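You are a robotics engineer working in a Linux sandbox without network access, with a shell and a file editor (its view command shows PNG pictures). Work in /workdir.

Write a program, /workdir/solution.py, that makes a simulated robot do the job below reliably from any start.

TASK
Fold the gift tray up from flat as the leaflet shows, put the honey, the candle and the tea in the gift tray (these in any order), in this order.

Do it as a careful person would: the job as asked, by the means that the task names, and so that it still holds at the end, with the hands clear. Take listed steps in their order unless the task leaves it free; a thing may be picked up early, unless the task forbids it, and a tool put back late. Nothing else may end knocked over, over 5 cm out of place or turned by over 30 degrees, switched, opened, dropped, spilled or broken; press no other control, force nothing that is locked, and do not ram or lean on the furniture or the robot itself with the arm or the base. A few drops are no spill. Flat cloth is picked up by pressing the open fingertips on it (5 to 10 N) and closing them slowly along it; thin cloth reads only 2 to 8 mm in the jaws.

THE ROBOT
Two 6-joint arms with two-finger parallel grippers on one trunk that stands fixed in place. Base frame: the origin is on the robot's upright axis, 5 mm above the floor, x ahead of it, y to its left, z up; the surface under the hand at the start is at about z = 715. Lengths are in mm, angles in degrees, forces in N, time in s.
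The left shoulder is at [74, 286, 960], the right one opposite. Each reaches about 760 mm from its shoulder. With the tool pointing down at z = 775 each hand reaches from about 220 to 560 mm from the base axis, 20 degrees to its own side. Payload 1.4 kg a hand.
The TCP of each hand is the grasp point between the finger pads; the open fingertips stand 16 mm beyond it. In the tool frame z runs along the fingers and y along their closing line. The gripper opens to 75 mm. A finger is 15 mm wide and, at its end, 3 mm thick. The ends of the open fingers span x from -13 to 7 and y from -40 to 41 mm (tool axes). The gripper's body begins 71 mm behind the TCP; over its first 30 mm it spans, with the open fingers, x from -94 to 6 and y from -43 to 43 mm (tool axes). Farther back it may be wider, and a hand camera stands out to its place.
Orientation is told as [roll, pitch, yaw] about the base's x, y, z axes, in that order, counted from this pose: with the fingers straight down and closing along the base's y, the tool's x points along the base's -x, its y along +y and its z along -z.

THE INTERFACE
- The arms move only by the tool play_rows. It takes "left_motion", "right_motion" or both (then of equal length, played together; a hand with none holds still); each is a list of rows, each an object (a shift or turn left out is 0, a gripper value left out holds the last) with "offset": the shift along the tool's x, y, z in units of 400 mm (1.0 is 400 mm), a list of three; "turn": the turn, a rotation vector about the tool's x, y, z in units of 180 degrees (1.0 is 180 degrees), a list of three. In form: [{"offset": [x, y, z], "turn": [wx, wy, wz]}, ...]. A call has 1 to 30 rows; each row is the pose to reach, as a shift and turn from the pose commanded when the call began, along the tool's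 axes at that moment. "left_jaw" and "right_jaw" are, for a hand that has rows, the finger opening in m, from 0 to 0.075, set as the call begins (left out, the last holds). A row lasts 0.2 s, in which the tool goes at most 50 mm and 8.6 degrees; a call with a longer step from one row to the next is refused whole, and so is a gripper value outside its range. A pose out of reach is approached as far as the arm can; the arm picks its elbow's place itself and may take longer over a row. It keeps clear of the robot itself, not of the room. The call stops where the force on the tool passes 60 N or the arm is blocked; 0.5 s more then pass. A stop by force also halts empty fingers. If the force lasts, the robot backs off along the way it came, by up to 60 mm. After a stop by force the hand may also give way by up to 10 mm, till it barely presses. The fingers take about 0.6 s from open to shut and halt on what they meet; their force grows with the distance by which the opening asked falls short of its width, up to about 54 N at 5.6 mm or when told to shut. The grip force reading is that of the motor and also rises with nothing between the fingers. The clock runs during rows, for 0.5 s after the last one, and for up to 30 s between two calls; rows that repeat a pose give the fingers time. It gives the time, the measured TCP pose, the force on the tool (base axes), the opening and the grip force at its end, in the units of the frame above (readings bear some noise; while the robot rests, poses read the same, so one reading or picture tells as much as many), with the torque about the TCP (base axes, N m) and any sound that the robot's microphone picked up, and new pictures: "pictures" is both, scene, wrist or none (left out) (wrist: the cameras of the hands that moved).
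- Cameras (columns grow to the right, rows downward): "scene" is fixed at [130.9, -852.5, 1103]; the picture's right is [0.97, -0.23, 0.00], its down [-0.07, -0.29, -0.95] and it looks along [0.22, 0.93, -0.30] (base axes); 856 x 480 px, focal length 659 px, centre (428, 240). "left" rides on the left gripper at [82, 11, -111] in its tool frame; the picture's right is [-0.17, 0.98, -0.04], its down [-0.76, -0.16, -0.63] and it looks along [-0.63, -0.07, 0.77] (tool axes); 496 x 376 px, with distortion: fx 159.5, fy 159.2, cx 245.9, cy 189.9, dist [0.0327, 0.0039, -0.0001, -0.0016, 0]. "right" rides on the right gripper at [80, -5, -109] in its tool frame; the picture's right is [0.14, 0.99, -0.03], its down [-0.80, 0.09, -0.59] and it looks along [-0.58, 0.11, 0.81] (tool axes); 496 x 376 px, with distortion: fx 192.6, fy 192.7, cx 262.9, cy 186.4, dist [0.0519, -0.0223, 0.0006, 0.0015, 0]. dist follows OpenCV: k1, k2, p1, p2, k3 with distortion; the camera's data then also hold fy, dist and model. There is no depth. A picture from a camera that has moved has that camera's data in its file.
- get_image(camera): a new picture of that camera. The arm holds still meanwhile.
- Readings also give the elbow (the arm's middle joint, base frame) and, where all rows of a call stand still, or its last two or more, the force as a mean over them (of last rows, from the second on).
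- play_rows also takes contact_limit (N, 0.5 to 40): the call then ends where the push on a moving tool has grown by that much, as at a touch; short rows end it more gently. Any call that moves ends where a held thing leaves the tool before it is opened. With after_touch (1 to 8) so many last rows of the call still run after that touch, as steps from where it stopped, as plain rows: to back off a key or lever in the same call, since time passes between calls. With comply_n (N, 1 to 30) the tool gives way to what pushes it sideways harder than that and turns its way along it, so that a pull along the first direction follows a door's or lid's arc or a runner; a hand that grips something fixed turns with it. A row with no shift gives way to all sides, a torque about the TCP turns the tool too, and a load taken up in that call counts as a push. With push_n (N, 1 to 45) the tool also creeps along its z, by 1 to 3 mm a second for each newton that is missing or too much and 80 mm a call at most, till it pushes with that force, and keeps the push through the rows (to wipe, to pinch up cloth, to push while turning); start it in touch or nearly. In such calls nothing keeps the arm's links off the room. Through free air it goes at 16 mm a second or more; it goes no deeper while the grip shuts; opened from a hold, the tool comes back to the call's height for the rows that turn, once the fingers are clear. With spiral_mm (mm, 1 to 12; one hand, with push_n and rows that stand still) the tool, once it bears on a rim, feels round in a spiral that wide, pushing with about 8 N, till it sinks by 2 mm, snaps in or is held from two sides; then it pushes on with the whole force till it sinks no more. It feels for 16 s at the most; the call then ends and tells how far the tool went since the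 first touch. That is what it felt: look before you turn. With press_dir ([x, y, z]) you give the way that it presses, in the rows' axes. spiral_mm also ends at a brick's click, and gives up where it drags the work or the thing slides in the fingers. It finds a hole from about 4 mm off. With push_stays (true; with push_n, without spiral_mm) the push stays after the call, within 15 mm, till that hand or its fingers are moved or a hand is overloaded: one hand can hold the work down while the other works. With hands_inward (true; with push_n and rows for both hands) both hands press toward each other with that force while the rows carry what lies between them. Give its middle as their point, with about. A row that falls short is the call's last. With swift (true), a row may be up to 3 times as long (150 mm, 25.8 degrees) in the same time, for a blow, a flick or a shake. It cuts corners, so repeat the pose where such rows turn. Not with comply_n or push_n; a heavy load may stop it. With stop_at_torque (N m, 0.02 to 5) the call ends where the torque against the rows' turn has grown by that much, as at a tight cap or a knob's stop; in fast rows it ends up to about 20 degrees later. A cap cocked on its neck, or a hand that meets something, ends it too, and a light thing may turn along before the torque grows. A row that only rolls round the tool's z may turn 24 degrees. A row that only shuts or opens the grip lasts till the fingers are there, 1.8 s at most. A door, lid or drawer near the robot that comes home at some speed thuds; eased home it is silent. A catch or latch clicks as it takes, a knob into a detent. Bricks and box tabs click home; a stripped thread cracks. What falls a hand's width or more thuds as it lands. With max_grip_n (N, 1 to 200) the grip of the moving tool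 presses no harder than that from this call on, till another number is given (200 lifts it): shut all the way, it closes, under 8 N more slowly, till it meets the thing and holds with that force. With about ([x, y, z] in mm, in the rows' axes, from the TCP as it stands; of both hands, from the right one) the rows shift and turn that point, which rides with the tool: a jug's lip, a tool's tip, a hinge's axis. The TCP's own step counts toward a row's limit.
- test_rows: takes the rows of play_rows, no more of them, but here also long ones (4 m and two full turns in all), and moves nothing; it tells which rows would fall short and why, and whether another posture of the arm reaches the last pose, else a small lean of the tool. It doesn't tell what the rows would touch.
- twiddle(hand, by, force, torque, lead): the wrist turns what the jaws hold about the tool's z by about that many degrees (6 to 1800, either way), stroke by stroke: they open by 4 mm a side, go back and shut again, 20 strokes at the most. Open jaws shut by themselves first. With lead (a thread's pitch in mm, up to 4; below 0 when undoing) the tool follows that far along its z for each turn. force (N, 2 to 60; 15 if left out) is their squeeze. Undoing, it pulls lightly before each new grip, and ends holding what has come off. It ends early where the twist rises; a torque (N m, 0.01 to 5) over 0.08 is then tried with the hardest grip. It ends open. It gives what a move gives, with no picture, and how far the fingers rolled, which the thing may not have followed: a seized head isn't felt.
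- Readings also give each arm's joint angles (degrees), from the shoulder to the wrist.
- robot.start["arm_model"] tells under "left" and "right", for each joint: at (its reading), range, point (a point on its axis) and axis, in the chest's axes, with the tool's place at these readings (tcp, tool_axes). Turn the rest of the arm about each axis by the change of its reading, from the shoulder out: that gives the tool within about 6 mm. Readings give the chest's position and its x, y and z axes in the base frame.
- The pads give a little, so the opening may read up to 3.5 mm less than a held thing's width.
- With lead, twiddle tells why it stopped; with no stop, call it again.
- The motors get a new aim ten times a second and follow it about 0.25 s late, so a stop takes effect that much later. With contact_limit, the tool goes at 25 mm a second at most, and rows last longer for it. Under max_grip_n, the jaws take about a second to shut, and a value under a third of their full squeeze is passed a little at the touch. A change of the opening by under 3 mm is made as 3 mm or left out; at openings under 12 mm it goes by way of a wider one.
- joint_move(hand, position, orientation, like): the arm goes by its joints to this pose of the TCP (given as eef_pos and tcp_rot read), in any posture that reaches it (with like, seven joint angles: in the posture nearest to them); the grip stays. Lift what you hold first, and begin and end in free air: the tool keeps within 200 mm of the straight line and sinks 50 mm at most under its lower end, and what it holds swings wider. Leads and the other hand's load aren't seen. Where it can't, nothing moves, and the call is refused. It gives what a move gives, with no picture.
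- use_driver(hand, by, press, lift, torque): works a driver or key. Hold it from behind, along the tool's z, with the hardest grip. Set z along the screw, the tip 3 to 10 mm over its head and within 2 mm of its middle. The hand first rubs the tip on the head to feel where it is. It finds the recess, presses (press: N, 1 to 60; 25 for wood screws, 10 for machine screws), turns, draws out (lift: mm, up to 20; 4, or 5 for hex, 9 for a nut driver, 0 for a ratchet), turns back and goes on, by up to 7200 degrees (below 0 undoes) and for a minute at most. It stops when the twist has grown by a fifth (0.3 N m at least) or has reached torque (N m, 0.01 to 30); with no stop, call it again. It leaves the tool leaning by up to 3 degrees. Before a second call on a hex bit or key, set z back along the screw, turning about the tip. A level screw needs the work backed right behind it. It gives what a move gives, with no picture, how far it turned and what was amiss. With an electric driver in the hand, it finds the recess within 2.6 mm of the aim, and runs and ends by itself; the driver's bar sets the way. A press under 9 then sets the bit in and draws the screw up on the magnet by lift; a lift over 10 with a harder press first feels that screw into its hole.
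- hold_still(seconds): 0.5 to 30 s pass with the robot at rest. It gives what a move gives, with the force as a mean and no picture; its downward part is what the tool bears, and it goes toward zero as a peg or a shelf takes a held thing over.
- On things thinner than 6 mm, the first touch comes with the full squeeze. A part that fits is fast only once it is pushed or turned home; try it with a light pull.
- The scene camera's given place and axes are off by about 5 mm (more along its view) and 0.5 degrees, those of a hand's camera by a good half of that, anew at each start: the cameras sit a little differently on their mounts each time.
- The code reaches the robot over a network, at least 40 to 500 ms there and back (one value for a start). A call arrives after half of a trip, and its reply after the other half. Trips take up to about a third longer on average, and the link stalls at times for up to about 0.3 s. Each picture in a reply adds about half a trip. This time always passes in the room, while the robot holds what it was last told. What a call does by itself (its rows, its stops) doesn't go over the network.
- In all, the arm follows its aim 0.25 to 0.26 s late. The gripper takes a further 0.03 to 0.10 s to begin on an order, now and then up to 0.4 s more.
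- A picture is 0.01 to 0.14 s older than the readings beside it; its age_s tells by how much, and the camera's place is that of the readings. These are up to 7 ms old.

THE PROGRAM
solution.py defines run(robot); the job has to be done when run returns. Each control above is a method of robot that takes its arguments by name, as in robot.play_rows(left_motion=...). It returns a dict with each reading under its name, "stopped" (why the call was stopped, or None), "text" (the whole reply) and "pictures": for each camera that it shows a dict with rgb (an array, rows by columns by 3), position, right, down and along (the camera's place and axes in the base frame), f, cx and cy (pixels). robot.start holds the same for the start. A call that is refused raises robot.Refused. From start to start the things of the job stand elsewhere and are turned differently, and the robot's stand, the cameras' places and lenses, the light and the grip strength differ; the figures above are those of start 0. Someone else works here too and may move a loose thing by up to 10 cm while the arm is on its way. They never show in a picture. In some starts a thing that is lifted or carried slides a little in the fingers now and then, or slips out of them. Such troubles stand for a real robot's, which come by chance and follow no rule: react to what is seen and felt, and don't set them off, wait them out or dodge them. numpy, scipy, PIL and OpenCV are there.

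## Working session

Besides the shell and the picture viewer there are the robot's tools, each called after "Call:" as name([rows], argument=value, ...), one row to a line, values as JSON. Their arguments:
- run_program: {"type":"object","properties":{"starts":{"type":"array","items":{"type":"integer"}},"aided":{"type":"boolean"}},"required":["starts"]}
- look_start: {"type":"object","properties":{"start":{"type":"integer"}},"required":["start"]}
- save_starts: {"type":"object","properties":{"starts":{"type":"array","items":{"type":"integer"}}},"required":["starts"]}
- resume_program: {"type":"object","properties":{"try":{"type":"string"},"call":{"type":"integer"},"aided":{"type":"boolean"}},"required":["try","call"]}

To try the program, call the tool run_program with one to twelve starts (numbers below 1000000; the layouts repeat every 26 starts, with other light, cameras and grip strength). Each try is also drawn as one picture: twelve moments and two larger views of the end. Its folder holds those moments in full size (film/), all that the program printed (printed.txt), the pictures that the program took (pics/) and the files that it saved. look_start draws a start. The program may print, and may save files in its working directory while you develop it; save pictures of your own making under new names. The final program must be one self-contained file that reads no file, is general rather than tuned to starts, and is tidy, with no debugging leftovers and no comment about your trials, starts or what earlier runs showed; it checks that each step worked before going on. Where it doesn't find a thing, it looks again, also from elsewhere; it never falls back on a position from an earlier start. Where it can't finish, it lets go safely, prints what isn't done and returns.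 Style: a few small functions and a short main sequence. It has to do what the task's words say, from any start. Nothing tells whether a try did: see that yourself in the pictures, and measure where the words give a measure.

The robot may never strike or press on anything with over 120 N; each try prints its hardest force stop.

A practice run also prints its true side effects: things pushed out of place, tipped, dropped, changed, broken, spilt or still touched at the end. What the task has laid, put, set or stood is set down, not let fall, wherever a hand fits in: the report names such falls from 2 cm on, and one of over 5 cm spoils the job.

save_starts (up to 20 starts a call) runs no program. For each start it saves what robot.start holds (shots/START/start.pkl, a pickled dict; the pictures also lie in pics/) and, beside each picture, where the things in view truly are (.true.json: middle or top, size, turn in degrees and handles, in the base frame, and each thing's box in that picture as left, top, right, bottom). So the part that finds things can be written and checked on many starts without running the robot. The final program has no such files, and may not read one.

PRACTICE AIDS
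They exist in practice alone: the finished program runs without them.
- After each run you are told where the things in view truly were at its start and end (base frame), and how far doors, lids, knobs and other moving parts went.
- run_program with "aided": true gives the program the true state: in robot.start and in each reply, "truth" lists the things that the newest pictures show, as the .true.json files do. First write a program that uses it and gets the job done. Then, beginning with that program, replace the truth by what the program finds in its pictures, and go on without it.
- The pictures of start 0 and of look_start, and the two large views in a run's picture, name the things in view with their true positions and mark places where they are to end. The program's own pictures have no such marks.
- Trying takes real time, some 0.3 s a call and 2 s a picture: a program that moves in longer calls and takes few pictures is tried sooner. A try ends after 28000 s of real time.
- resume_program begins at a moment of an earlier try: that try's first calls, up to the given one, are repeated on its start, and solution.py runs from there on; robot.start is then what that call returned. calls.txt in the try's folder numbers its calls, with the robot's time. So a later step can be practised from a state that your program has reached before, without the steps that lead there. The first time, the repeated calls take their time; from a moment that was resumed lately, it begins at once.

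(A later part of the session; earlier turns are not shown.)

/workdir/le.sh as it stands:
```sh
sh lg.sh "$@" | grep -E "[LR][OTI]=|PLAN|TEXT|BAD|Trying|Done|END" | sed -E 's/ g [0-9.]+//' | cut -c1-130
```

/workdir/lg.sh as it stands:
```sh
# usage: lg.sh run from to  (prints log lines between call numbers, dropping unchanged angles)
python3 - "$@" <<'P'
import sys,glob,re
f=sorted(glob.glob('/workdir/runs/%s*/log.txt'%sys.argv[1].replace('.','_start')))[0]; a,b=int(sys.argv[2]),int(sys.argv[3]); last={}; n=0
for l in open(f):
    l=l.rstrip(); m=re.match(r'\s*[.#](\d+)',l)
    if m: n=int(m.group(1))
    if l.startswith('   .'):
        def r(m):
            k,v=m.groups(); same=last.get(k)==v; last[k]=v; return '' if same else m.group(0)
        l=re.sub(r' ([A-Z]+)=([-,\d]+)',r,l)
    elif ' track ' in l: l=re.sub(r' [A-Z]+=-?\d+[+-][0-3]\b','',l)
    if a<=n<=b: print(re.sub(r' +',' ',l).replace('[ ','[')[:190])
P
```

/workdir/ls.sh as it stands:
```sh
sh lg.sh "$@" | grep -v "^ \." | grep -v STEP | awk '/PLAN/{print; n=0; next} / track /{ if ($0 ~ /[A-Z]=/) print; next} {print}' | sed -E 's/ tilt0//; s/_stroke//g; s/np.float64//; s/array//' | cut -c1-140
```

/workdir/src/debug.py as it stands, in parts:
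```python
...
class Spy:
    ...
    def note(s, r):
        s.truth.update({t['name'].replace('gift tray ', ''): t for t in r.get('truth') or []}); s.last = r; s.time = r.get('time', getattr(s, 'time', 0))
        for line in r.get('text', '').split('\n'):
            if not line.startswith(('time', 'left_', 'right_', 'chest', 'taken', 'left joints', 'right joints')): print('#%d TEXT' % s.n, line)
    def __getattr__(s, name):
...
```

Call:
run_program(starts=[0,2,3,4], aided=true)

```text
start 0: the program ran to its end; ended at 1825 s after 839 calls; force stops 0; side effects: none; picture: runs/064_start0/film.png
truly, at the start (base frame, mm): gift tray middle [276.0, -35.0, 717.0], turned -84.0 degrees; honey middle [377.0, 306.0, 744.0], turned 10.0 degrees; gift tray inside top [280.0, -34.0, 718.0], turned -84.0 degrees; candle middle [443.0, -270.0, 750.0], turned 9.0 degrees; tea middle [383.0, -327.0, 751.0], turned 41.0 degrees; gift tray right inner wall middle [295.0, -223.0, 717.0], turned to 0.0 degrees (shut 90.0, open 0.0); gift tray right wall top middle [292.0, -194.0, 717.0], turned to 0.0 degrees (shut 90.0, open 0.0); gift tray left outer wall middle [263.0, 95.0, 717.0], turned to 0.0 degrees (shut 90.0, open 0.0); gift tray left wall top middle [260.0, 124.0, 717.0], turned to 0.0 degrees (shut 90.0, open 0.0); gift tray right outer wall middle [289.0, -164.0, 717.0], turned to 0.0 degrees (shut 90.0, open 0.0); gift tray left inner wall middle [257.0, 154.0, 717.0], turned to 0.0 degrees (shut 90.0, open 0.0); gift tray left front ear middle [172.0, 85.0, 717.0], turned to 0.0 degrees (shut 90.0, open 0.0); gift tray left back ear middle [355.0, 103.0, 717.0], turned to 0.0 degrees (shut 90.0, open 0.0); gift tray right back ear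 middle [381.0, -154.0, 717.0], turned to 0.0 degrees (shut 90.0, open 0.0); gift tray right front ear middle [198.0, -173.0, 717.0], turned to 0.0 degrees (shut 90.0, open 0.0); gift tray front wall middle [184.0, -44.0, 717.0], turned to 0.0 degrees (shut 90.0, open 0.0)
truly, at the end (base frame, mm): gift tray middle [389.0, 62.0, 717.0], turned -90.0 degrees; honey middle [361.0, 116.0, 747.0], turned 24.0 degrees; gift tray inside top [393.0, 62.0, 718.0], turned -90.0 degrees; candle middle [360.0, 4.0, 753.0], turned -29.0 degrees; tea middle [411.0, 58.0, 754.0], turned -59.0 degrees; gift tray left wall top middle [389.0, 163.0, 769.0], turned to 93.4 degrees (shut 90.0, open 0.0); gift tray left front ear middle [352.0, 162.0, 742.0], turned to 89.6 degrees (shut 90.0, open 0.0); gift tray left outer wall middle [389.0, 166.0, 743.0], turned to 89.5 degrees (shut 90.0, open 0.0); gift tray left inner wall middle [389.0, 159.0, 743.0], turned to 86.5 degrees (shut 90.0, open 0.0); gift tray front wall middle [322.0, 62.0, 743.0], turned to 89.6 degrees (shut 90.0, open 0.0); gift tray right wall top middle [389.0, -38.0, 770.0], turned to 89.6 degrees (shut 90.0, open 0.0); gift tray right front ear middle [352.0, -38.0, 742.0], turned to 89.6 degrees (shut 90.0, open 0.0); gift tray back wall middle [456.0, 63.0, 743.0], turned to 89.4 degrees (shut 90.0, open 0.0); gift tray right outer wall middle [390.0, -41.0, 743.0], turned to 89.5 degrees (shut 90.0, open 0.0); gift tray right inner wall middle [389.0, -34.0, 744.0], turned to 89.6 degrees (shut 90.0, open 0.0); leaflet middle [579.0, 114.0, 835.0], turned -79.0 degrees
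truly, parts that move: gift tray right inner wall turns from 90 (shut) to 0 (open) degrees: 0 at the start, -0.6 to 120.2 on the way, 89.6 at the end; gift tray right wall top turns from 90 (shut) to 0 (open) degrees: 0 at the start, 0 to 100.6 on the way, 89.6 at the end; gift tray left outer wall turns from 90 (shut) to 0 (open) degrees: 0 at the start, 0 to 91.2 on the way, 89.5 at the end; gift tray left wall top turns from 90 (shut) to 0 (open) degrees: 0 at the start, 0 to 122.1 on the way, 93.4 at the end; gift tray right outer wall turns from 90 (shut) to 0 (open) degrees: 0 at the start, 0 to 90.6 on the way, 89.5 at the end; gift tray left inner wall turns from 90 (shut) to 0 (open) degrees: 0 at the start, -0.8 to 119.4 on the way, 86.5 at the end; gift tray left front ear turns from 90 (shut) to 0 (open) degrees: 0 at the start, -73.4 to 154.4 on the way, 89.6 at the end; gift tray left back ear turns from 90 (shut) to 0 (open) degrees: 0 at the start, -55.6 to 148.5 on the way, 89.6 at the end
Trying again to close the left end: there is no room for the hands
Trying again to close the left end: the tray has moved
Trying again to close the right end: stopped in row 2 (right hand): the held thing left the tool; the commanded pose is now the measured one
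Trying again to close the right end: the left hand is held up above the place where it is to press
Done: the tray is folded and the honey, the candle and the tea stand in it.
END calls 839 time 1824.6 cpu 446

start 2: the program ran to its end; ended at 1364 s after 732 calls; force stops 0; side effects: none; picture: runs/064_start2/film.png
truly, at the start (base frame, mm): gift tray middle [343.0, -14.0, 728.0], turned -92.0 degrees; honey middle [445.0, 285.0, 755.0], turned 118.0 degrees; gift tray inside top [347.0, -14.0, 729.0], turned -92.0 degrees; candle middle [506.0, -313.0, 760.0], turned -24.0 degrees; tea middle [322.0, -303.0, 766.0], turned -93.0 degrees; gift tray front wall middle [250.0, -11.0, 728.0], turned to 0.0 degrees (shut 90.0, open 0.0); gift tray left front ear middle [255.0, 118.0, 728.0], turned to 0.0 degrees (shut 90.0, open 0.0); gift tray left outer wall middle [347.0, 116.0, 728.0], turned to 0.0 degrees (shut 90.0, open 0.0); gift tray left wall top middle [347.0, 146.0, 728.0], turned to 0.0 degrees (shut 90.0, open 0.0); gift tray left inner wall middle [348.0, 175.0, 728.0], turned to 0.0 degrees (shut 90.0, open 0.0); gift tray right inner wall middle [338.0, -203.0, 728.0], turned to 0.0 degrees (shut 90.0, open 0.0); gift tray right wall top middle [339.0, -174.0, 728.0], turned to 0.0 degrees (shut 90.0, open 0.0); gift tray back wall middle [436.0, -17.0, 728.0], turned to 0.0 degrees (shut 90.0, open 0.0); gift tray left back ear middle [438.0, 113.0, 728.0], turned to 0.0 degrees (shut 90.0, open 0.0); gift tray right outer wall middle [339.0, -144.0, 728.0], turned to 0.0 degrees (shut 90.0, open 0.0); gift tray right front ear middle [248.0, -141.0, 728.0], turned to 0.0 degrees (shut 90.0, open 0.0)
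truly, at the end (base frame, mm): gift tray middle [400.0, -46.0, 728.0], turned -96.0 degrees; honey middle [445.0, 285.0, 755.0], turned 118.0 degrees; gift tray inside top [404.0, -46.0, 729.0], turned -96.0 degrees; candle middle [506.0, -313.0, 760.0], turned -24.0 degrees; tea middle [322.0, -303.0, 766.0], turned -93.0 degrees; gift tray right inner wall middle [379.0, -234.0, 728.0], turned to -0.0 degrees (shut 90.0, open 0.0); gift tray right wall top middle [382.0, -205.0, 728.0], turned to 0.0 degrees (shut 90.0, open 0.0); gift tray right front ear middle [348.0, -144.0, 757.0], turned to 84.2 degrees (shut 90.0, open 0.0); gift tray right outer wall middle [385.0, -175.0, 728.0], turned to 0.0 degrees (shut 90.0, open 0.0); gift tray right back ear middle [430.0, -157.0, 757.0], turned to 76.1 degrees (shut 90.0, open 0.0); gift tray left wall top middle [414.0, 80.0, 779.0], turned to 43.2 degrees (shut 90.0, open 0.0); gift tray left inner wall middle [412.0, 62.0, 801.0], turned to 25.0 degrees (shut 90.0, open 0.0); gift tray left front ear middle [370.0, 59.0, 757.0], turned to 88.1 degrees (shut 90.0, open 0.0); gift tray left outer wall middle [413.0, 69.0, 752.0], turned to 63.2 degrees (shut 90.0, open 0.0); gift tray front wall middle [330.0, -38.0, 754.0], turned to 81.9 degrees (shut 90.0, open 0.0); gift tray left back ear middle [452.0, 48.0, 758.0], turned to 92.3 degrees (shut 90.0, open 0.0)
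truly, parts that move: gift tray front wall turns from 90 (shut) to 0 (open) degrees: 0 at the start, 0 to 153.9 on the way, 81.9 at the end; gift tray left front ear turns from 90 (shut) to 0 (open) degrees: 0 at the start, -55.8 to 154.8 on the way, 88.1 at the end; gift tray left outer wall turns from 90 (shut) to 0 (open) degrees: 0 at the start, 0 to 108.9 on the way, 63.2 at the end; gift tray left wall top turns from 90 (shut) to 0 (open) degrees: 0 at the start, 0 to 81.1 on the way, 43.2 at the end; gift tray left inner wall turns from 90 (shut) to 0 (open) degrees: 0 at the start, 0 to 50.6 on the way, 25 at the end; gift tray right inner wall turns from 90 (shut) to 0 (open) degrees: 0 at the start, 0 to 0 on the way, -0 at the end; gift tray right wall top turns from 90 (shut) to 0 (open) degrees: 0 at the start, 0 to 0.1 on the way, 0 at the end; gift tray back wall turns from 90 (shut) to 0 (open) degrees: 0 at the start, 0 to 150.9 on the way, 80.5 at the end
Not done: could not close the left end; the steps after it are left undone.
END calls 732 time 1364.3 cpu 103

start 3: the program ran to its end; ended at 651 s after 291 calls; force stops 0; side effects: none; picture: runs/064_start3/film.png
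truly, at the start (base frame, mm): gift tray middle [402.0, 82.0, 723.0], turned -91.0 degrees; honey middle [306.0, 379.0, 752.0], turned 153.0 degrees; gift tray inside top [406.0, 81.0, 724.0], turned -91.0 degrees; candle middle [257.0, -237.0, 755.0], turned 4.0 degrees; tea middle [458.0, -184.0, 761.0], turned -30.0 degrees; gift tray right front ear middle [309.0, -47.0, 723.0], turned to 0.0 degrees (shut 90.0, open 0.0); gift tray left front ear middle [312.0, 212.0, 723.0], turned to 0.0 degrees (shut 90.0, open 0.0); gift tray left outer wall middle [404.0, 212.0, 723.0], turned to 0.0 degrees (shut 90.0, open 0.0); gift tray right wall top middle [400.0, -78.0, 723.0], turned to 0.0 degrees (shut 90.0, open 0.0); gift tray right inner wall middle [400.0, -108.0, 723.0], turned to 0.0 degrees (shut 90.0, open 0.0); gift tray left wall top middle [405.0, 241.0, 723.0], turned to 0.0 degrees (shut 90.0, open 0.0); gift tray right outer wall middle [401.0, -48.0, 723.0], turned to 0.0 degrees (shut 90.0, open 0.0); gift tray front wall middle [309.0, 83.0, 723.0], turned to 0.0 degrees (shut 90.0, open 0.0); gift tray left inner wall middle [405.0, 271.0, 723.0], turned to 0.0 degrees (shut 90.0, open 0.0); gift tray left back ear middle [496.0, 210.0, 723.0], turned to 0.0 degrees (shut 90.0, open 0.0); gift tray back wall middle [495.0, 80.0, 723.0], turned to 0.0 degrees (shut 90.0, open 0.0)
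truly, at the end (base frame, mm): gift tray middle [391.0, 87.0, 723.0], turned -107.0 degrees; honey middle [306.0, 379.0, 752.0], turned 153.0 degrees; gift tray inside top [395.0, 86.0, 724.0], turned -107.0 degrees; candle middle [257.0, -237.0, 755.0], turned 4.0 degrees; tea middle [458.0, -184.0, 761.0], turned -30.0 degrees; gift tray left front ear middle [353.0, 231.0, 748.0], turned to -24.2 degrees (shut 90.0, open 0.0); gift tray left inner wall middle [447.0, 268.0, 723.0], turned to -0.0 degrees (shut 90.0, open 0.0); gift tray left wall top middle [438.0, 240.0, 723.0], turned to -0.0 degrees (shut 90.0, open 0.0); gift tray left outer wall middle [429.0, 211.0, 723.0], turned to 0.0 degrees (shut 90.0, open 0.0); gift tray front wall middle [327.0, 106.0, 749.0], turned to 88.7 degrees (shut 90.0, open 0.0); gift tray left back ear middle [499.0, 189.0, 747.0], turned to -9.7 degrees (shut 90.0, open 0.0); gift tray right inner wall middle [336.0, -94.0, 723.0], turned to 0.0 degrees (shut 90.0, open 0.0); gift tray right wall top middle [345.0, -66.0, 723.0], turned to 0.0 degrees (shut 90.0, open 0.0); gift tray right back ear middle [424.0, -58.0, 747.0], turned to -9.7 degrees (shut 90.0, open 0.0); gift tray right outer wall middle [353.0, -37.0, 723.0], turned to 0.0 degrees (shut 90.0, open 0.0); gift tray right front ear middle [278.0, -11.0, 748.0], turned to -24.3 degrees (shut 90.0, open 0.0)
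truly, parts that move: gift tray right front ear turns from 90 (shut) to 0 (open) degrees: 0 at the start, -48.2 to 0 on the way, -24.3 at the end; gift tray left front ear turns from 90 (shut) to 0 (open) degrees: 0 at the start, -48.2 to 0 on the way, -24.2 at the end; gift tray left outer wall turns from 90 (shut) to 0 (open) degrees: 0 at the start, 0 to 0.1 on the way, 0 at the end; gift tray right wall top turns from 90 (shut) to 0 (open) degrees: 0 at the start, 0 to 0 on the way, 0 at the end; gift tray right inner wall turns from 90 (shut) to 0 (open) degrees: 0 at the start, 0 to 0 on the way, 0 at the end; gift tray left wall top turns from 90 (shut) to 0 (open) degrees: 0 at the start, 0 to 0 on the way, -0 at the end; gift tray right outer wall turns from 90 (shut) to 0 (open) degrees: 0 at the start, 0 to 0.1 on the way, 0 at the end; gift tray front wall turns from 90 (shut) to 0 (open) degrees: 0 at the start, 0 to 151.7 on the way, 88.7 at the end
Trying again to fold the back wall: stopped in row 23 (right hand): the arm was blocked (hand on something outside); the commanded pose is now the mea
Not done: could not fold the left front ear; the steps after it are left undone.
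END calls 291 time 651.0 cpu 64

start 4: the program ran to its end; ended at 1343 s after 742 calls; force stops 0; side effects: none; picture: runs/064_start4/film.png
truly, at the start (base frame, mm): gift tray middle [386.0, 106.0, 720.0], turned -104.0 degrees; honey middle [508.0, 396.0, 747.0], turned -128.0 degrees; gift tray inside top [390.0, 105.0, 721.0], turned -104.0 degrees; candle middle [419.0, -276.0, 755.0], turned 114.0 degrees; tea middle [304.0, -288.0, 757.0], turned -163.0 degrees; gift tray right inner wall middle [342.0, -78.0, 720.0], turned to 0.0 degrees (shut 90.0, open 0.0); gift tray left front ear middle [327.0, 253.0, 720.0], turned to 0.0 degrees (shut 90.0, open 0.0); gift tray right wall top middle [348.0, -50.0, 720.0], turned to 0.0 degrees (shut 90.0, open 0.0); gift tray right outer wall middle [355.0, -21.0, 720.0], turned to 0.0 degrees (shut 90.0, open 0.0); gift tray left outer wall middle [416.0, 232.0, 720.0], turned to 0.0 degrees (shut 90.0, open 0.0); gift tray front wall middle [295.0, 127.0, 720.0], turned to 0.0 degrees (shut 90.0, open 0.0); gift tray left wall top middle [423.0, 261.0, 720.0], turned to 0.0 degrees (shut 90.0, open 0.0); gift tray right front ear middle [266.0, 1.0, 720.0], turned to 0.0 degrees (shut 90.0, open 0.0); gift tray left inner wall middle [430.0, 290.0, 720.0], turned to 0.0 degrees (shut 90.0, open 0.0); gift tray right back ear middle [445.0, -42.0, 720.0], turned to 0.0 degrees (shut 90.0, open 0.0); gift tray left back ear middle [505.0, 210.0, 720.0], turned to 0.0 degrees (shut 90.0, open 0.0)
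truly, at the end (base frame, mm): gift tray middle [378.0, 57.0, 720.0], turned -79.0 degrees; honey middle [508.0, 396.0, 747.0], turned -128.0 degrees; gift tray inside top [382.0, 58.0, 721.0], turned -79.0 degrees; candle middle [419.0, -276.0, 755.0], turned 114.0 degrees; tea middle [304.0, -288.0, 757.0], turned -163.0 degrees; gift tray left wall top middle [356.0, 174.0, 771.0], turned to 77.8 degrees (shut 90.0, open 0.0); gift tray left inner wall middle [361.0, 150.0, 787.0], turned to 1.6 degrees (shut 90.0, open 0.0); gift tray left outer wall middle [357.0, 168.0, 745.0], turned to 69.1 degrees (shut 90.0, open 0.0); gift tray left front ear middle [322.0, 141.0, 748.0], turned to 102.6 degrees (shut 90.0, open 0.0); gift tray left back ear middle [403.0, 157.0, 750.0], turned to 102.2 degrees (shut 90.0, open 0.0); gift tray right inner wall middle [414.0, -129.0, 720.0], turned to -0.0 degrees (shut 90.0, open 0.0); gift tray right wall top middle [408.0, -100.0, 720.0], turned to -0.0 degrees (shut 90.0, open 0.0); gift tray right front ear middle [359.0, -51.0, 748.0], turned to 84.6 degrees (shut 90.0, open 0.0); gift tray front wall middle [311.0, 44.0, 746.0], turned to 84.6 degrees (shut 90.0, open 0.0); gift tray right outer wall middle [403.0, -71.0, 720.0], turned to 0.0 degrees (shut 90.0, open 0.0); gift tray back wall middle [448.0, 70.0, 746.0], turned to 80.2 degrees (shut 90.0, open 0.0)
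truly, parts that move: gift tray right inner wall turns from 90 (shut) to 0 (open) degrees: 0 at the start, 0 to 0 on the way, -0 at the end; gift tray left front ear turns from 90 (shut) to 0 (open) degrees: 0 at the start, -26.7 to 172 on the way, 102.6 at the end; gift tray right wall top turns from 90 (shut) to 0 (open) degrees: 0 at the start, 0 to 0 on the way, -0 at the end; gift tray right outer wall turns from 90 (shut) to 0 (open) degrees: 0 at the start, 0 to 0.1 on the way, 0 at the end; gift tray left outer wall turns from 90 (shut) to 0 (open) degrees: 0 at the start, 0 to 122.5 on the way, 69.1 at the end; gift tray front wall turns from 90 (shut) to 0 (open) degrees: 0 at the start, 0 to 147.9 on the way, 84.6 at the end; gift tray left wall top turns from 90 (shut) to 0 (open) degrees: 0 at the start, 0 to 135.6 on the way, 77.8 at the end; gift tray right front ear turns from 90 (shut) to 0 (open) degrees: 0 at the start, -33 to 153.4 on the way, 84.6 at the end
Trying again to fold the left front ear: the right arm fell short of a pose
Not done: could not close the left end; the steps after it are left undone.
END calls 742 time 1343.2 cpu 106
```

```bash
cd /workdir && sh ls.sh 064.3 43 2000 | grep -v "^ \|cal\|error" | cut -c1-125
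```

```text
#43 survey (402,82,-1) d[-7.3 3.2 -1.1] 0.6 1
#43 t81 PLAN 1.0 l wall ['back wall', 0, 90, 0, 40]
#63 t137 PLAN 1.0 l wall ['back wall', 0, 90, 0, 40]
#79 t173 PLAN 1.0 l wall ['back wall', 0, 90, 0, 40]
#96 t210 PLAN 0.9 l wall ['front wall', 70, -90, 0, 40]
#114 t248 PLAN 1.0 l wall ['front wall', 0, -90, 0, 32]
#129 t281 PLAN 1.0 l wall ['front wall', 0, -90, 0, 32]
#146 t317 PLAN 1.0 l grip ['front wall', 0, -90, 0]
#160 t364 PLAN 0.5 r hold [] + 1.0 l crease ['front wall', (65.0), 90, 20, 22]
#187 t418 PLAN 0.7 l hold [] + 1.0 r crease ['back wall', (85.0), -90, 20, 22]
#209 TEXT stops so far: 1
#209 TEXT stopped in row 23 (right hand): the arm was blocked (hand on something outside); the commanded pose is now the meas
Trying again to fold the back wall: stopped in row 23 (right hand): the arm was blocked (hand on something outside); the comm
#210 TEXT stops so far: 1
#211 TEXT stops so far: 1
#212 TEXT stops so far: 1
#213 TEXT stops so far: 1
#214 TEXT stops so far: 1
#215 TEXT stops so far: 1
#216 TEXT stops so far: 1
#217 TEXT stops so far: 1
#218 TEXT stops so far: 1
#219 TEXT stops so far: 1
#220 t484 PLAN 0.6 r hold [] + 1.0 l ear ['left front ear', np.int64(75), 45, ([0., 0.])]
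#221 TEXT stops so far: 1
#223 TEXT stops so far: 1
#224 TEXT stops so far: 1
#225 TEXT stops so far: 1
#226 TEXT stops so far: 1
#227 TEXT stops so far: 1
#228 TEXT stops so far: 1
#229 TEXT stops so far: 1
#230 TEXT stops so far: 1
#231 TEXT stops so far: 1
#233 TEXT stops so far: 1
#234 TEXT stops so far: 1
#235 TEXT stops so far: 1
#236 TEXT stops so far: 1
#237 TEXT stops so far: 1
#238 TEXT stops so far: 1
#239 t521 PLAN 0.7 r hold [] + 1.0 l ear ['left front ear', np.int64(75), 0, ([8.5, 8.5])]
#240 TEXT stops so far: 1
#241 TEXT stops so far: 1
#242 TEXT stops so far: 1
#243 TEXT stops so far: 1
#245 TEXT stops so far: 1
#246 TEXT stops so far: 1
#247 TEXT stops so far: 1
#248 TEXT stops so far: 1
#249 TEXT stops so far: 1
#250 TEXT stops so far: 1
#251 TEXT stops so far: 1
#252 TEXT stops so far: 1
#254 TEXT stops so far: 1
#255 TEXT stops so far: 1
#256 TEXT stops so far: 1
#257 TEXT stops so far: 1
#258 TEXT stops so far: 1
#259 TEXT stops so far: 1
#260 t564 PLAN 0.7 r hold [] + 1.0 l ear ['left front ear', np.int64(75), 0, ([8.5, 8.5])]
#261 TEXT stops so far: 1
#263 TEXT stops so far: 1
#264 TEXT stops so far: 1
#265 TEXT stops so far: 1
#266 TEXT stops so far: 1
#267 TEXT stops so far: 1
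#268 TEXT stops so far: 1
#269 t589 PLAN 0.7 r hold [] + 1.0 l ear ['left front ear', np.int64(75), 0, ([8.5, 8.5])]
#270 TEXT stops so far: 1
#272 TEXT stops so far: 1
#273 TEXT stops so far: 1
#274 TEXT stops so far: 1
#275 TEXT stops so far: 1
#276 TEXT stops so far: 1
#277 TEXT stops so far: 1
#278 t614 PLAN 0.7 r hold [] + 1.0 l ear ['left front ear', np.int64(75), 0, ([8.5, 8.5])]
#279 TEXT stops so far: 1
#281 TEXT stops so far: 1
#282 TEXT stops so far: 1
#283 TEXT stops so far: 1
#284 TEXT stops so far: 1
#285 TEXT stops so far: 1
#286 TEXT stops so far: 1
Not done: could not fold the left front ear; the steps after it are left undone.
#288 TEXT stops so far: 1
#289 TEXT stops so far: 1
#290 TEXT stops so far: 1
#291 TEXT stops so far: 1
```

```bash
cd /workdir && for s in 2 4; do sh ls.sh 064.$s 43 2000 | grep -E "PLAN|Trying|TEXT" | cut -c1-100 | sed -E 's/np.int64//; s/ t[0-9]+ PLAN//' | head -19; done
```

```text
#43 1.0 r wall ['back wall', 0, -90, 0, 40]
#62 1.0 r wall ['back wall', 0, -90, 0, 40]
#77 1.0 l wall ['back wall', 0, 90, 0, 40]
#93 1.0 l grip ['back wall', -35, 90, 0]
#108 1.0 l wall ['front wall', 35, -90, 0, 32]
#127 1.0 l wall ['front wall', 35, -90, 0, 32]
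#143 1.0 l wall ['front wall', 70, -90, 0, 32]
#159 1.0 l wall ['front wall', 70, -90, 0, 32]
#174 0.5 r hold [] + 1.0 l crease ['front wall', (85.0), -90, 20, 22]
#202 0.4 l hold [] + 1.0 r crease ['back wall', (85.0), -90, 10, 22]
#232 1.0 r hold [] + 0.9 l ear ['left front ear', (60), 45, ([0., 0.])]
#253 0.8 r hold [] + 0.8 l ear ['left back ear', (75), 0, ([8.5, 8.5])]
#268 TEXT the left forearm leant on something, up to 10 N
#273 1.0 l hold [] + 0.9 r ear ['right front ear', (-75), 45, ([0., 0.])]
#294 1.0 l hold [] + 1.0 r ear ['right back ear', (-30), 0, ([0., 0.])]
#303 1.0 r hold [] + 1.0 l nudge ['left outer', 0, 90, 0, 8]
#328 0.3 r hold [] + 0.6 l end ['left outer', 90, -20, 28]
#373 0.3 r hold [] + 0.6 l end ['left outer', 90, -20, 28]
#405 0.3 r hold [] + 0.6 l end ['left outer', 90, -20, 28]
#43 1.0 l wall ['back wall', 0, 90, 0, 40]
#62 1.0 l wall ['back wall', 0, 90, 0, 40]
#79 1.0 l wall ['back wall', 0, 90, 0, 40]
#96 1.0 l grip ['back wall', 0, 90, 0]
#110 1.0 l wall ['front wall', 0, -90, 0, 32]
#128 1.0 l wall ['front wall', 0, -90, 0, 32]
#144 1.0 l wall ['front wall', 0, -90, 0, 32]
#161 1.0 l wall ['front wall', 0, -90, 0, 32]
#178 0.5 r hold [] + 1.0 l crease ['front wall', (85.0), 90, 20, 22]
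#206 1.0 l grip ['front wall', 0, -90, 0]
#208 TEXT right hand out of reach, approached as far as the arm can: row 2 (row 2: the arm would mee
Trying again to fold the left front ear: the right arm fell short of a pose
#212 TEXT right hand out of reach, approached as far as the arm can: row 1 (row 1: the arm would mee
#217 0.6 r hold [] + 1.0 l ear ['left front ear', (90), 0, ([8.5, 8.5])]
#237 1.0 l grip ['front wall', 0, -90, 0]
#255 0.5 r hold [] + 1.0 l ear ['left back ear', (75), 0, ([12., 0.])]
#273 1.0 l hold [] + 1.0 r ear ['right front ear', (-75), 45, ([-0., -12.])]
#294 0.9 l hold [] + 1.0 r ear ['right back ear', (-75), 0, ([17., -17.])]
#314 1.0 r hold [] + 1.0 l nudge ['left outer', 0, 90, 0, 8]
```

```bash
cd /workdir && sed -i "s/    l=l.rstrip(); m=re/    if 'stops so far' in l: continue\n    l=l.rstrip().replace('np.int64','').replace('np.float64','').replace('array',''); m=re/" lg.sh && sed -i "s/'left joints', 'right joints'/'left joints', 'right joints', 'stops so far'/" src/debug.py; sh lg.sh 064.3 200 260 | grep -vE "r \[[-0-9]+ -[56][0-9] " | cut -c1-125; grep -h "out of reach\|blocked\|leant" runs/064*/log.txt | cut -c1-330
```

```text
 .200 r [72 -85 91] err [-2 0 -1] F [-3 -4 0] w 64.8 g 0.0 (399,87,-13)
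#201 track (399,87,-13) d[-1.7 1.8 -0.5] 0.8 tilt0
 .202 r [72 -84 91] err [-1 1 -1] F [3 3 0] w 64.8 g 0.0 (399,87,-13)
 .203 r [70 -85 31] err [-3 0 -3] F [-1 0 0] w 64.8 g 0.0 (399,87,-13)
 .204 r [55 -90 29] err [-1 -5 -5] F [2 2 -1] w 35.8 g 0.0 (399,87,-13) BW=90
 .205 r [36 -89 25] err [-5 -4 -7] F [4 2 2] w 36.0 g 1.5 (398,87,-13) BW=117
 .206 r [29 -89 23] err [-3 -4 -9] F [6 2 0] w 36.2 g 2.5 (397,86,-14) BW=129
 .207 r [24 -89 21] err [0 -4 -7] F [5 1 8] w 36.5 g 3.5 (396,86,-14) BW=135 LBE=-1 RBE=-1
 .208 r [22 -90 19] err [3 -5 -3] F [5 0 15] w 36.7 g 5.0 (396,86,-14) BW=139 LBE=-7 RBE=-7
#209 TEXT stopped in row 23 (right hand): the arm was blocked (hand on something outside); the commanded pose is now the meas
 .209 r [22 -91 16] err [0 0 0] F [-1 -2 6] w 36.0 g 0.8 (396,86,-14) LBE=-14 RBE=-14
Trying again to fold the back wall: stopped in row 23 (right hand): the arm was blocked (hand on something outside); the comm
 .211 r [29 -91 19] err [7 0 4] F [0 0 0] w 52.1 g 0.1 (396,86,-14) BW=113 LBE=-9 RBE=-9
 .213 r [31 -93 108] err [2 -2 -2] F [0 -1 -2] w 52.1 g 0.0 (391,86,-17) BW=85
 .215 r [-8 -449 209] err [-2 0 -1] F [2 1 1] w 0.0 g 38.1 (391,86,-17)
 .216 l [34 54 81] err [59 -8 78] F [1 0 -1] w 0.0 g 26.2 (391,86,-17)
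 .217 l [11 70 167] err [36 8 75] F [0 0 -2] w 0.0 g 25.6 (391,86,-17)
 .218 l [-141 242 230] err [10 17 19] F [3 2 1] w 0.0 g 26.0 (391,86,-17)
 .219 r [19 -21 127] err [-1 0 -3] F [-4 -5 -1] w 0.0 g 37.2 (391,86,-17)
#220 track (391,86,-17) d[-1.3 2.2 -0.8] 0.4 tilt0
#220 t484 STEP left front ear
#220 t484 PLAN 0.6 r hold_stroke [] + 1.0 l ear_stroke ['left front ear', (75), 45, ([0., 0.])]
#222 track (391,86,-17) d[-0.1 1.5 1.1] 0.2 tilt0
 .231 l [-83 124 132] err [34 -7 51] F [-1 1 2] w 0.0 g 26.4 (391,86,-17)
#232 track (391,86,-17) d[-1.3 -1.2 -0.3] 0.1 tilt0
 .233 l [-84 123 131] err [35 -6 51] F [3 1 0] w 0.0 g 26.1 (391,86,-17)
 .234 l [-73 110 64] err [45 -20 53] F [-1 0 1] w 0.0 g 26.0 (391,86,-17)
 .235 l [2 46 90] err [43 -13 73] F [2 0 0] w 0.0 g 25.4 (391,86,-17)
 .236 l [18 118 93] err [41 -2 65] F [5 1 0] w 0.0 g 26.0 (391,86,-17)
 .237 l [8 130 157] err [31 10 64] F [0 1 -2] w 0.0 g 25.6 (391,86,-17)
 .238 l [-7 93 199] err [26 13 69] F [4 0 0] w 0.0 g 25.4 (391,86,-17)
#239 track (391,86,-17) d[3.3 -1. -1.1] 0.4 tilt0
#239 t521 STEP left front ear
#239 t521 PLAN 0.7 r hold_stroke [] + 1.0 l ear_stroke ['left front ear', (75), 0, ([8.5, 8.5])]
 .240 l [-160 240 229] err [7 21 19] F [1 2 0] w 0.0 g 26.2 (391,86,-17)
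#244 track (391,86,-17) d[0.8 0. 0.8] -0.1 tilt0
 .252 l [-88 126 131] err [33 -3 49] F [-1 1 1] w 0.0 g 25.4 (391,86,-17)
#253 track (391,86,-17) d[-1. -1.3 0.1] 0.2 tilt0
 .254 l [-90 125 128] err [33 -3 47] F [2 2 -1] w 0.0 g 25.8 (391,86,-17)
 .255 l [-79 111 61] err [44 -17 51] F [0 1 2] w 0.0 g 26.0 (391,86,-17)
 .256 l [4 51 92] err [46 -8 75] F [3 1 -2] w 0.0 g 26.4 (391,86,-17)
 .257 l [19 114 93] err [41 -3 64] F [4 1 -2] w 0.0 g 26.3 (391,86,-17)
 .258 l [9 127 158] err [32 9 64] F [0 0 0] w 0.0 g 25.6 (391,86,-17)
 .259 l [-7 93 199] err [26 13 69] F [3 1 1] w 0.0 g 25.8 (391,86,-17)
#260 track (391,86,-17) d[2.2 -0.3 -0.6] 0.3 tilt0
#260 t564 STEP left front ear
#260 t564 PLAN 0.7 r hold_stroke [] + 1.0 l ear_stroke ['left front ear', (75), 0, ([8.5, 8.5])]
#268 TEXT the left forearm leant on something, up to 10 N
#209 TEXT stopped in row 23 (right hand): the arm was blocked (hand on something outside); the commanded pose is now the measured one
Trying again to fold the back wall: stopped in row 23 (right hand): the arm was blocked (hand on something outside); the commanded pose is now the measured one
#208 TEXT right hand out of reach, approached as far as the arm can: row 2 (row 2: the arm would meet the other arm; short by 14.0 mm and 0.0 degrees)
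#212 TEXT right hand out of reach, approached as far as the arm can: row 1 (row 1: the arm would meet the other arm; short by 13.0 mm and 1.0 degrees)
```

```bash
cd /workdir && sh lg.sh 064.4 200 217 | cut -c1-115; sh lg.sh 064.2 264 273 | cut -c1-125;  sh le.sh 064.2 303 405 | sed -E 's/ \([-0-9,]+\)//'
```

```text
 .200 l [-17 87 17] err [-2 2 -1] F [-3 -1 6] w 36.4 g 3.6 (384,70,-2) FW=145 LFE=-24 RFE=-28
 .201 l [-35 84 29] err [-3 -1 -1] F [2 0 -1] w 36.1 g 0.5 (384,70,-2) FW=114 LFE=-4 RFE=-15
 .202 l [-61 85 32] err [-5 0 -2] F [2 1 -2] w 35.8 g 0.2 (384,70,-2) FW=86 LFE=-8
 .203 l [-78 86 32] err [-5 0 -2] F [1 0 0] w 65.0 g 0.1 (384,70,-2)
 .204 l [-73 85 93] err [0 0 1] F [1 1 -2] w 65.0 g 0.1 (384,70,-2)
 .205 l [-34 1 129] err [0 1 -1] F [-2 2 0] w 0.0 g 35.0 (384,70,-2)
#206 track (384,70,-2) d[1.5 0.6 -1. ] -0.3 tilt0 BW=79+4 RFE=-15+7
#206 t427 STEP left front ear
#206 t427 PLAN 1.0 l grip_stroke ['front wall', 0, -90, 0]
 .207 r [1 -59 5] err [4 2 2] F [-1 -1 0] w 0.0 g 34.1 (385,70,-2)
#208 TEXT right hand out of reach, approached as far as the arm can: row 2 (row 2: the arm would meet the other arm
 .208 r [3 -58 29] err [0 0 0] F [0 0 -1] w 0.0 g 33.6 (385,70,-1)
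Trying again to fold the left front ear: the right arm fell short of a pose
 .210 r [2 -59 28] err [-1 -1 -1] F [0 0 0] w 16.0 g 0.0 (385,70,-1)
#212 TEXT right hand out of reach, approached as far as the arm can: row 1 (row 1: the arm would meet the other arm
 .212 r [-1 -60 29] err [0 0 0] F [1 -1 -2] w 16.0 g 0.1 (385,70,-1)
 .214 l [-105 277 211] err [-1 2 0] F [2 -1 1] w 0.0 g 34.9 (385,70,-1)
 .215 r [-78 -414 211] err [-3 0 0] F [2 1 1] w 0.0 g 39.5 (385,70,-1)
 .216 l [0 31 128] err [0 1 -2] F [-3 2 0] w 0.0 g 35.4 (385,70,-1)
#217 track (385,70,-1) d[0.2 0.3 -0.9] -1.4 tilt0 RFE=-15+7
#217 t449 STEP left front ear
#217 t449 PLAN 0.6 r hold_stroke [] + 1.0 l ear_stroke ['left front ear', (90), 0, ([8.5, 8.5])]
 .264 r [-29 -62 3] err [-3 0 1] F [-1 -4 37] w 0.0 g 42.2 (384,-11,-1)
 .265 l [100 137 81] err [-2 0 -2] F [-4 1 1] w 0.0 g 42.2 (384,-11,-1)
#266 track (384,-11,-1) d[-3. 0.7 -0.7] 0.7 tilt0
 .267 l [105 135 80] err [-1 0 -2] F [2 0 2] w 0.0 g 42.3 (384,-11,-1)
#268 TEXT the left forearm leant on something, up to 10 N
 .268 l [106 135 11] err [0 -1 0] F [0 1 1] w 0.0 g 42.3 (384,-11,-1)
 .269 l [40 60 15] err [-2 2 -1] F [-3 3 2] w 0.0 g 42.1 (384,-11,-1) BW=86 LBE=147
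 .270 l [21 119 27] err [-1 2 -1] F [0 0 -2] w 0.0 g 42.4 (384,-11,-1) BW=83 LBE=81
 .271 l [21 118 93] err [-1 1 -1] F [0 0 -1] w 0.0 g 42.4 (384,-11,-1)
 .272 l [31 81 127] err [-2 1 -3] F [-3 3 -1] w 0.0 g 42.6 (384,-11,-1)
#273 track (384,-11,-1) d[-0.7 1.2 -0.2] 1.1 tilt0
#273 t586 STEP right front ear
#273 t586 PLAN 1.0 l hold_stroke [] + 0.9 r ear_stroke ['right front ear', (-75), 45, ([0., 0.])]
#303 t654 PLAN 1.0 r hold_stroke [] + 1.0 l nudge_stroke ['left outer', 0, 90, 0, 8]
 .325 l [2 162 62] err [2 -5 -12] F [4 0 1] w 0.0 LO=4 LT=72 LI=13
 .326 l [0 170 99] err [0 1 1] F [-1 0 -2] w 0.0 LT=36
#328 track d[1.5 1.8 -0.6] 2.3 tilt0 LO=0+6 LT=36-37 LI=1+33
#328 t698 PLAN 0.3 r hold_stroke [] + 0.6 l end_stroke ['left outer', 90, -20, 28]
#333 track d[1.8 -0.3 -0.1] 1.2 tilt0 LT=36-37 LI=1+33
#342 track d[0.1 -1.1 -1.8] 1.7 tilt0 LT=36-37 LI=1+36
 .350 l [-1 188 28] err [-1 1 -2] F [1 1 -3] w 0.0 LT=45 LI=3
 .351 l [0 164 15] err [0 0 2] F [0 5 4] w 0.0 LT=69 LI=8
 .352 l [0 162 25] err [0 6 -5] F [0 5 -1] w 0.0 LO=9 LT=64 LI=6
 .353 l [-1 160 37] err [-1 11 -7] F [0 4 -1] w 14.7 LO=26 LT=67
 .354 l [-2 157 41] err [-1 13 -5] F [-1 4 1] w 44.4 LO=43 LT=81 LI=7
 .355 l [-2 134 50] err [-2 6 -1] F [-1 3 1] w 44.6 BW=79 LFE=86 LBE=84 LO=69 LT=74 LI=5
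 .356 l [-2 123 54] err [-2 3 -1] F [-2 3 -1] w 44.6 LFE=88 LBE=87 LO=83 LT=57 LI=4
 .357 l [-2 114 52] err [-2 5 1] F [-4 5 4] w 44.6 LFE=97 LBE=96 LO=91 LT=59 LI=5
 .358 l [-2 112 52] err [-2 15 7] F [-6 10 13] w 44.4 FW=84 BW=80 LFE=112 LBE=99 LT=67 LI=9
 .359 l [-3 112 54] err [-3 23 15] F [-6 12 20] w 46.2 LFE=119 LBE=101 LO=92 LT=70 LI=12
 .360 l [-2 110 57] err [-2 21 34] F [-7 9 27] w 41.4 LI=16
 .361 l [-2 105 53] err [-2 13 37] F [-7 6 31] w 26.9 LFE=117 LT=71 LI=17
 .362 l [-1 108 63] err [0 14 44] F [-6 4 23] w 38.2 BW=81 LFE=112 LO=91
 .363 l [0 101 60] err [0 5 41] F [-3 -1 18] w 15.0 BW=80 LFE=90 LBE=99 LO=90 LT=72 LI=15
 .364 l [0 95 56] err [0 -2 39] F [-6 -1 21] w 0.0 BW=81 LFE=89 LBE=96 LO=88 LT=74 LI=16
 .365 l [0 94 56] err [0 -6 39] F [-5 2 24] w 0.0 LFE=97 LBE=100 LO=91 LT=73 LI=15
 .366 l [0 93 55] err [0 -9 38] F [-7 3 26] w 0.0 LFE=107 LI=16
 .367 l [0 94 55] err [0 -10 38] F [-8 0 23] w 0.0 LFE=95 LBE=99 LO=90 LT=74
 .368 l [0 96 56] err [0 -9 37] F [-6 0 20] w 0.0 LFE=89 LBE=96 LO=88 LT=76
 .369 l [0 113 60] err [0 6 39] F [-5 1 21] w 39.3 LFE=90 LBE=99 LO=90 LT=75
 .370 l [0 109 56] err [0 6 38] F [-5 5 24] w 34.7 BW=82 LFE=107 LBE=101 LO=91 LI=15
 .371 l [2 108 93] err [2 5 -1] F [0 0 -1] w 35.2 LFE=87 LBE=86 LO=76 LT=48 LI=6
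 .372 l [-3 85 127] err [-3 2 -3] F [-5 2 -1] w 0.0 BW=81 LFE=86 LBE=81 LT=42
#373 track d[1.5 1. -1. ] 1.6 tilt0 LT=42+48 LI=6+84
#373 t772 PLAN 0.3 r hold_stroke [] + 0.6 l end_stroke ['left outer', 90, -20, 28]
 .374 l [-1 215 86] err [-1 1 -2] F [3 -1 0] w 0.0 LO=52
#375 track d[3.4 -0.8 -2.4] 0.9 tilt0 LFE=86+4 LT=42+48 LI=6+84
 .385 l [-4 145 42] err [-4 -3 -2] F [1 1 -3] w 15.0 LO=54
 .386 l [-5 147 42] err [-5 3 -5] F [0 1 -3] w 44.9 BW=80 LBE=84 LO=68 LT=41 LI=5
 .387 l [-5 133 46] err [-5 5 -5] F [0 2 -2] w 44.9 LFE=88 LBE=88 LO=83
 .388 l [-5 128 47] err [-5 8 -8] F [0 2 -4] w 44.9 LFE=89 LBE=90 LO=89
 .389 l [-6 124 46] err [-6 15 -4] F [-3 9 7] w 44.6 FW=83 LFE=118 LBE=104 LO=92 LT=40
 .390 l [-6 122 48] err [-6 25 3] F [-6 13 16] w 44.4 BW=79 LFE=150 LBE=125 LO=94
 .392 l [-5 121 56] err [-5 32 32] F [-7 10 24] w 41.2 LFE=149 LBE=124 LT=41
 .394 l [-5 121 61] err [-5 26 43] F [-3 7 11] w 38.4 LFE=123 LBE=107 LO=92 LT=46
 .395 l [-1 119 49] err [-1 23 29] F [0 2 11] w 14.5 LFE=99 LBE=95 LO=91 LT=42
 .396 l [0 117 29] err [0 20 12] F [1 2 6] w 0.0 BW=80 LFE=94 LBE=93 LO=90 LT=39
 .398 l [-1 120 23] err [-1 19 6] F [-3 6 5] w 0.0 LFE=106 LBE=100 LO=92
 .399 l [-1 123 25] err [-1 20 7] F [-3 5 4] w 0.0 LT=43
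 .400 l [-1 127 28] err [-1 22 8] F [-1 6 4] w 0.0 LT=50
 .401 l [-1 141 32] err [-1 34 11] F [3 4 5] w 39.3 FW=82 LFE=127 LBE=110 LO=93 LT=49
 .402 l [-1 134 24] err [-1 31 7] F [0 6 7] w 34.5 LFE=122 LBE=107 LT=42
 .403 l [4 111 94] err [4 8 0] F [0 1 -2] w 35.2 LFE=87 LBE=86 LO=78
 .404 l [-2 85 128] err [-2 2 -2] F [-4 2 -1] w 0.0 LBE=81 LO=54
#405 track d[1.4 1.6 -0.5] 1.3 tilt0 BW=79+4 LO=54+9 LT=42+48 LI=5+105
#405 t825 PLAN 0.3 r hold_stroke [] + 0.6 l end_stroke ['left outer', 90, -20, 28]
```

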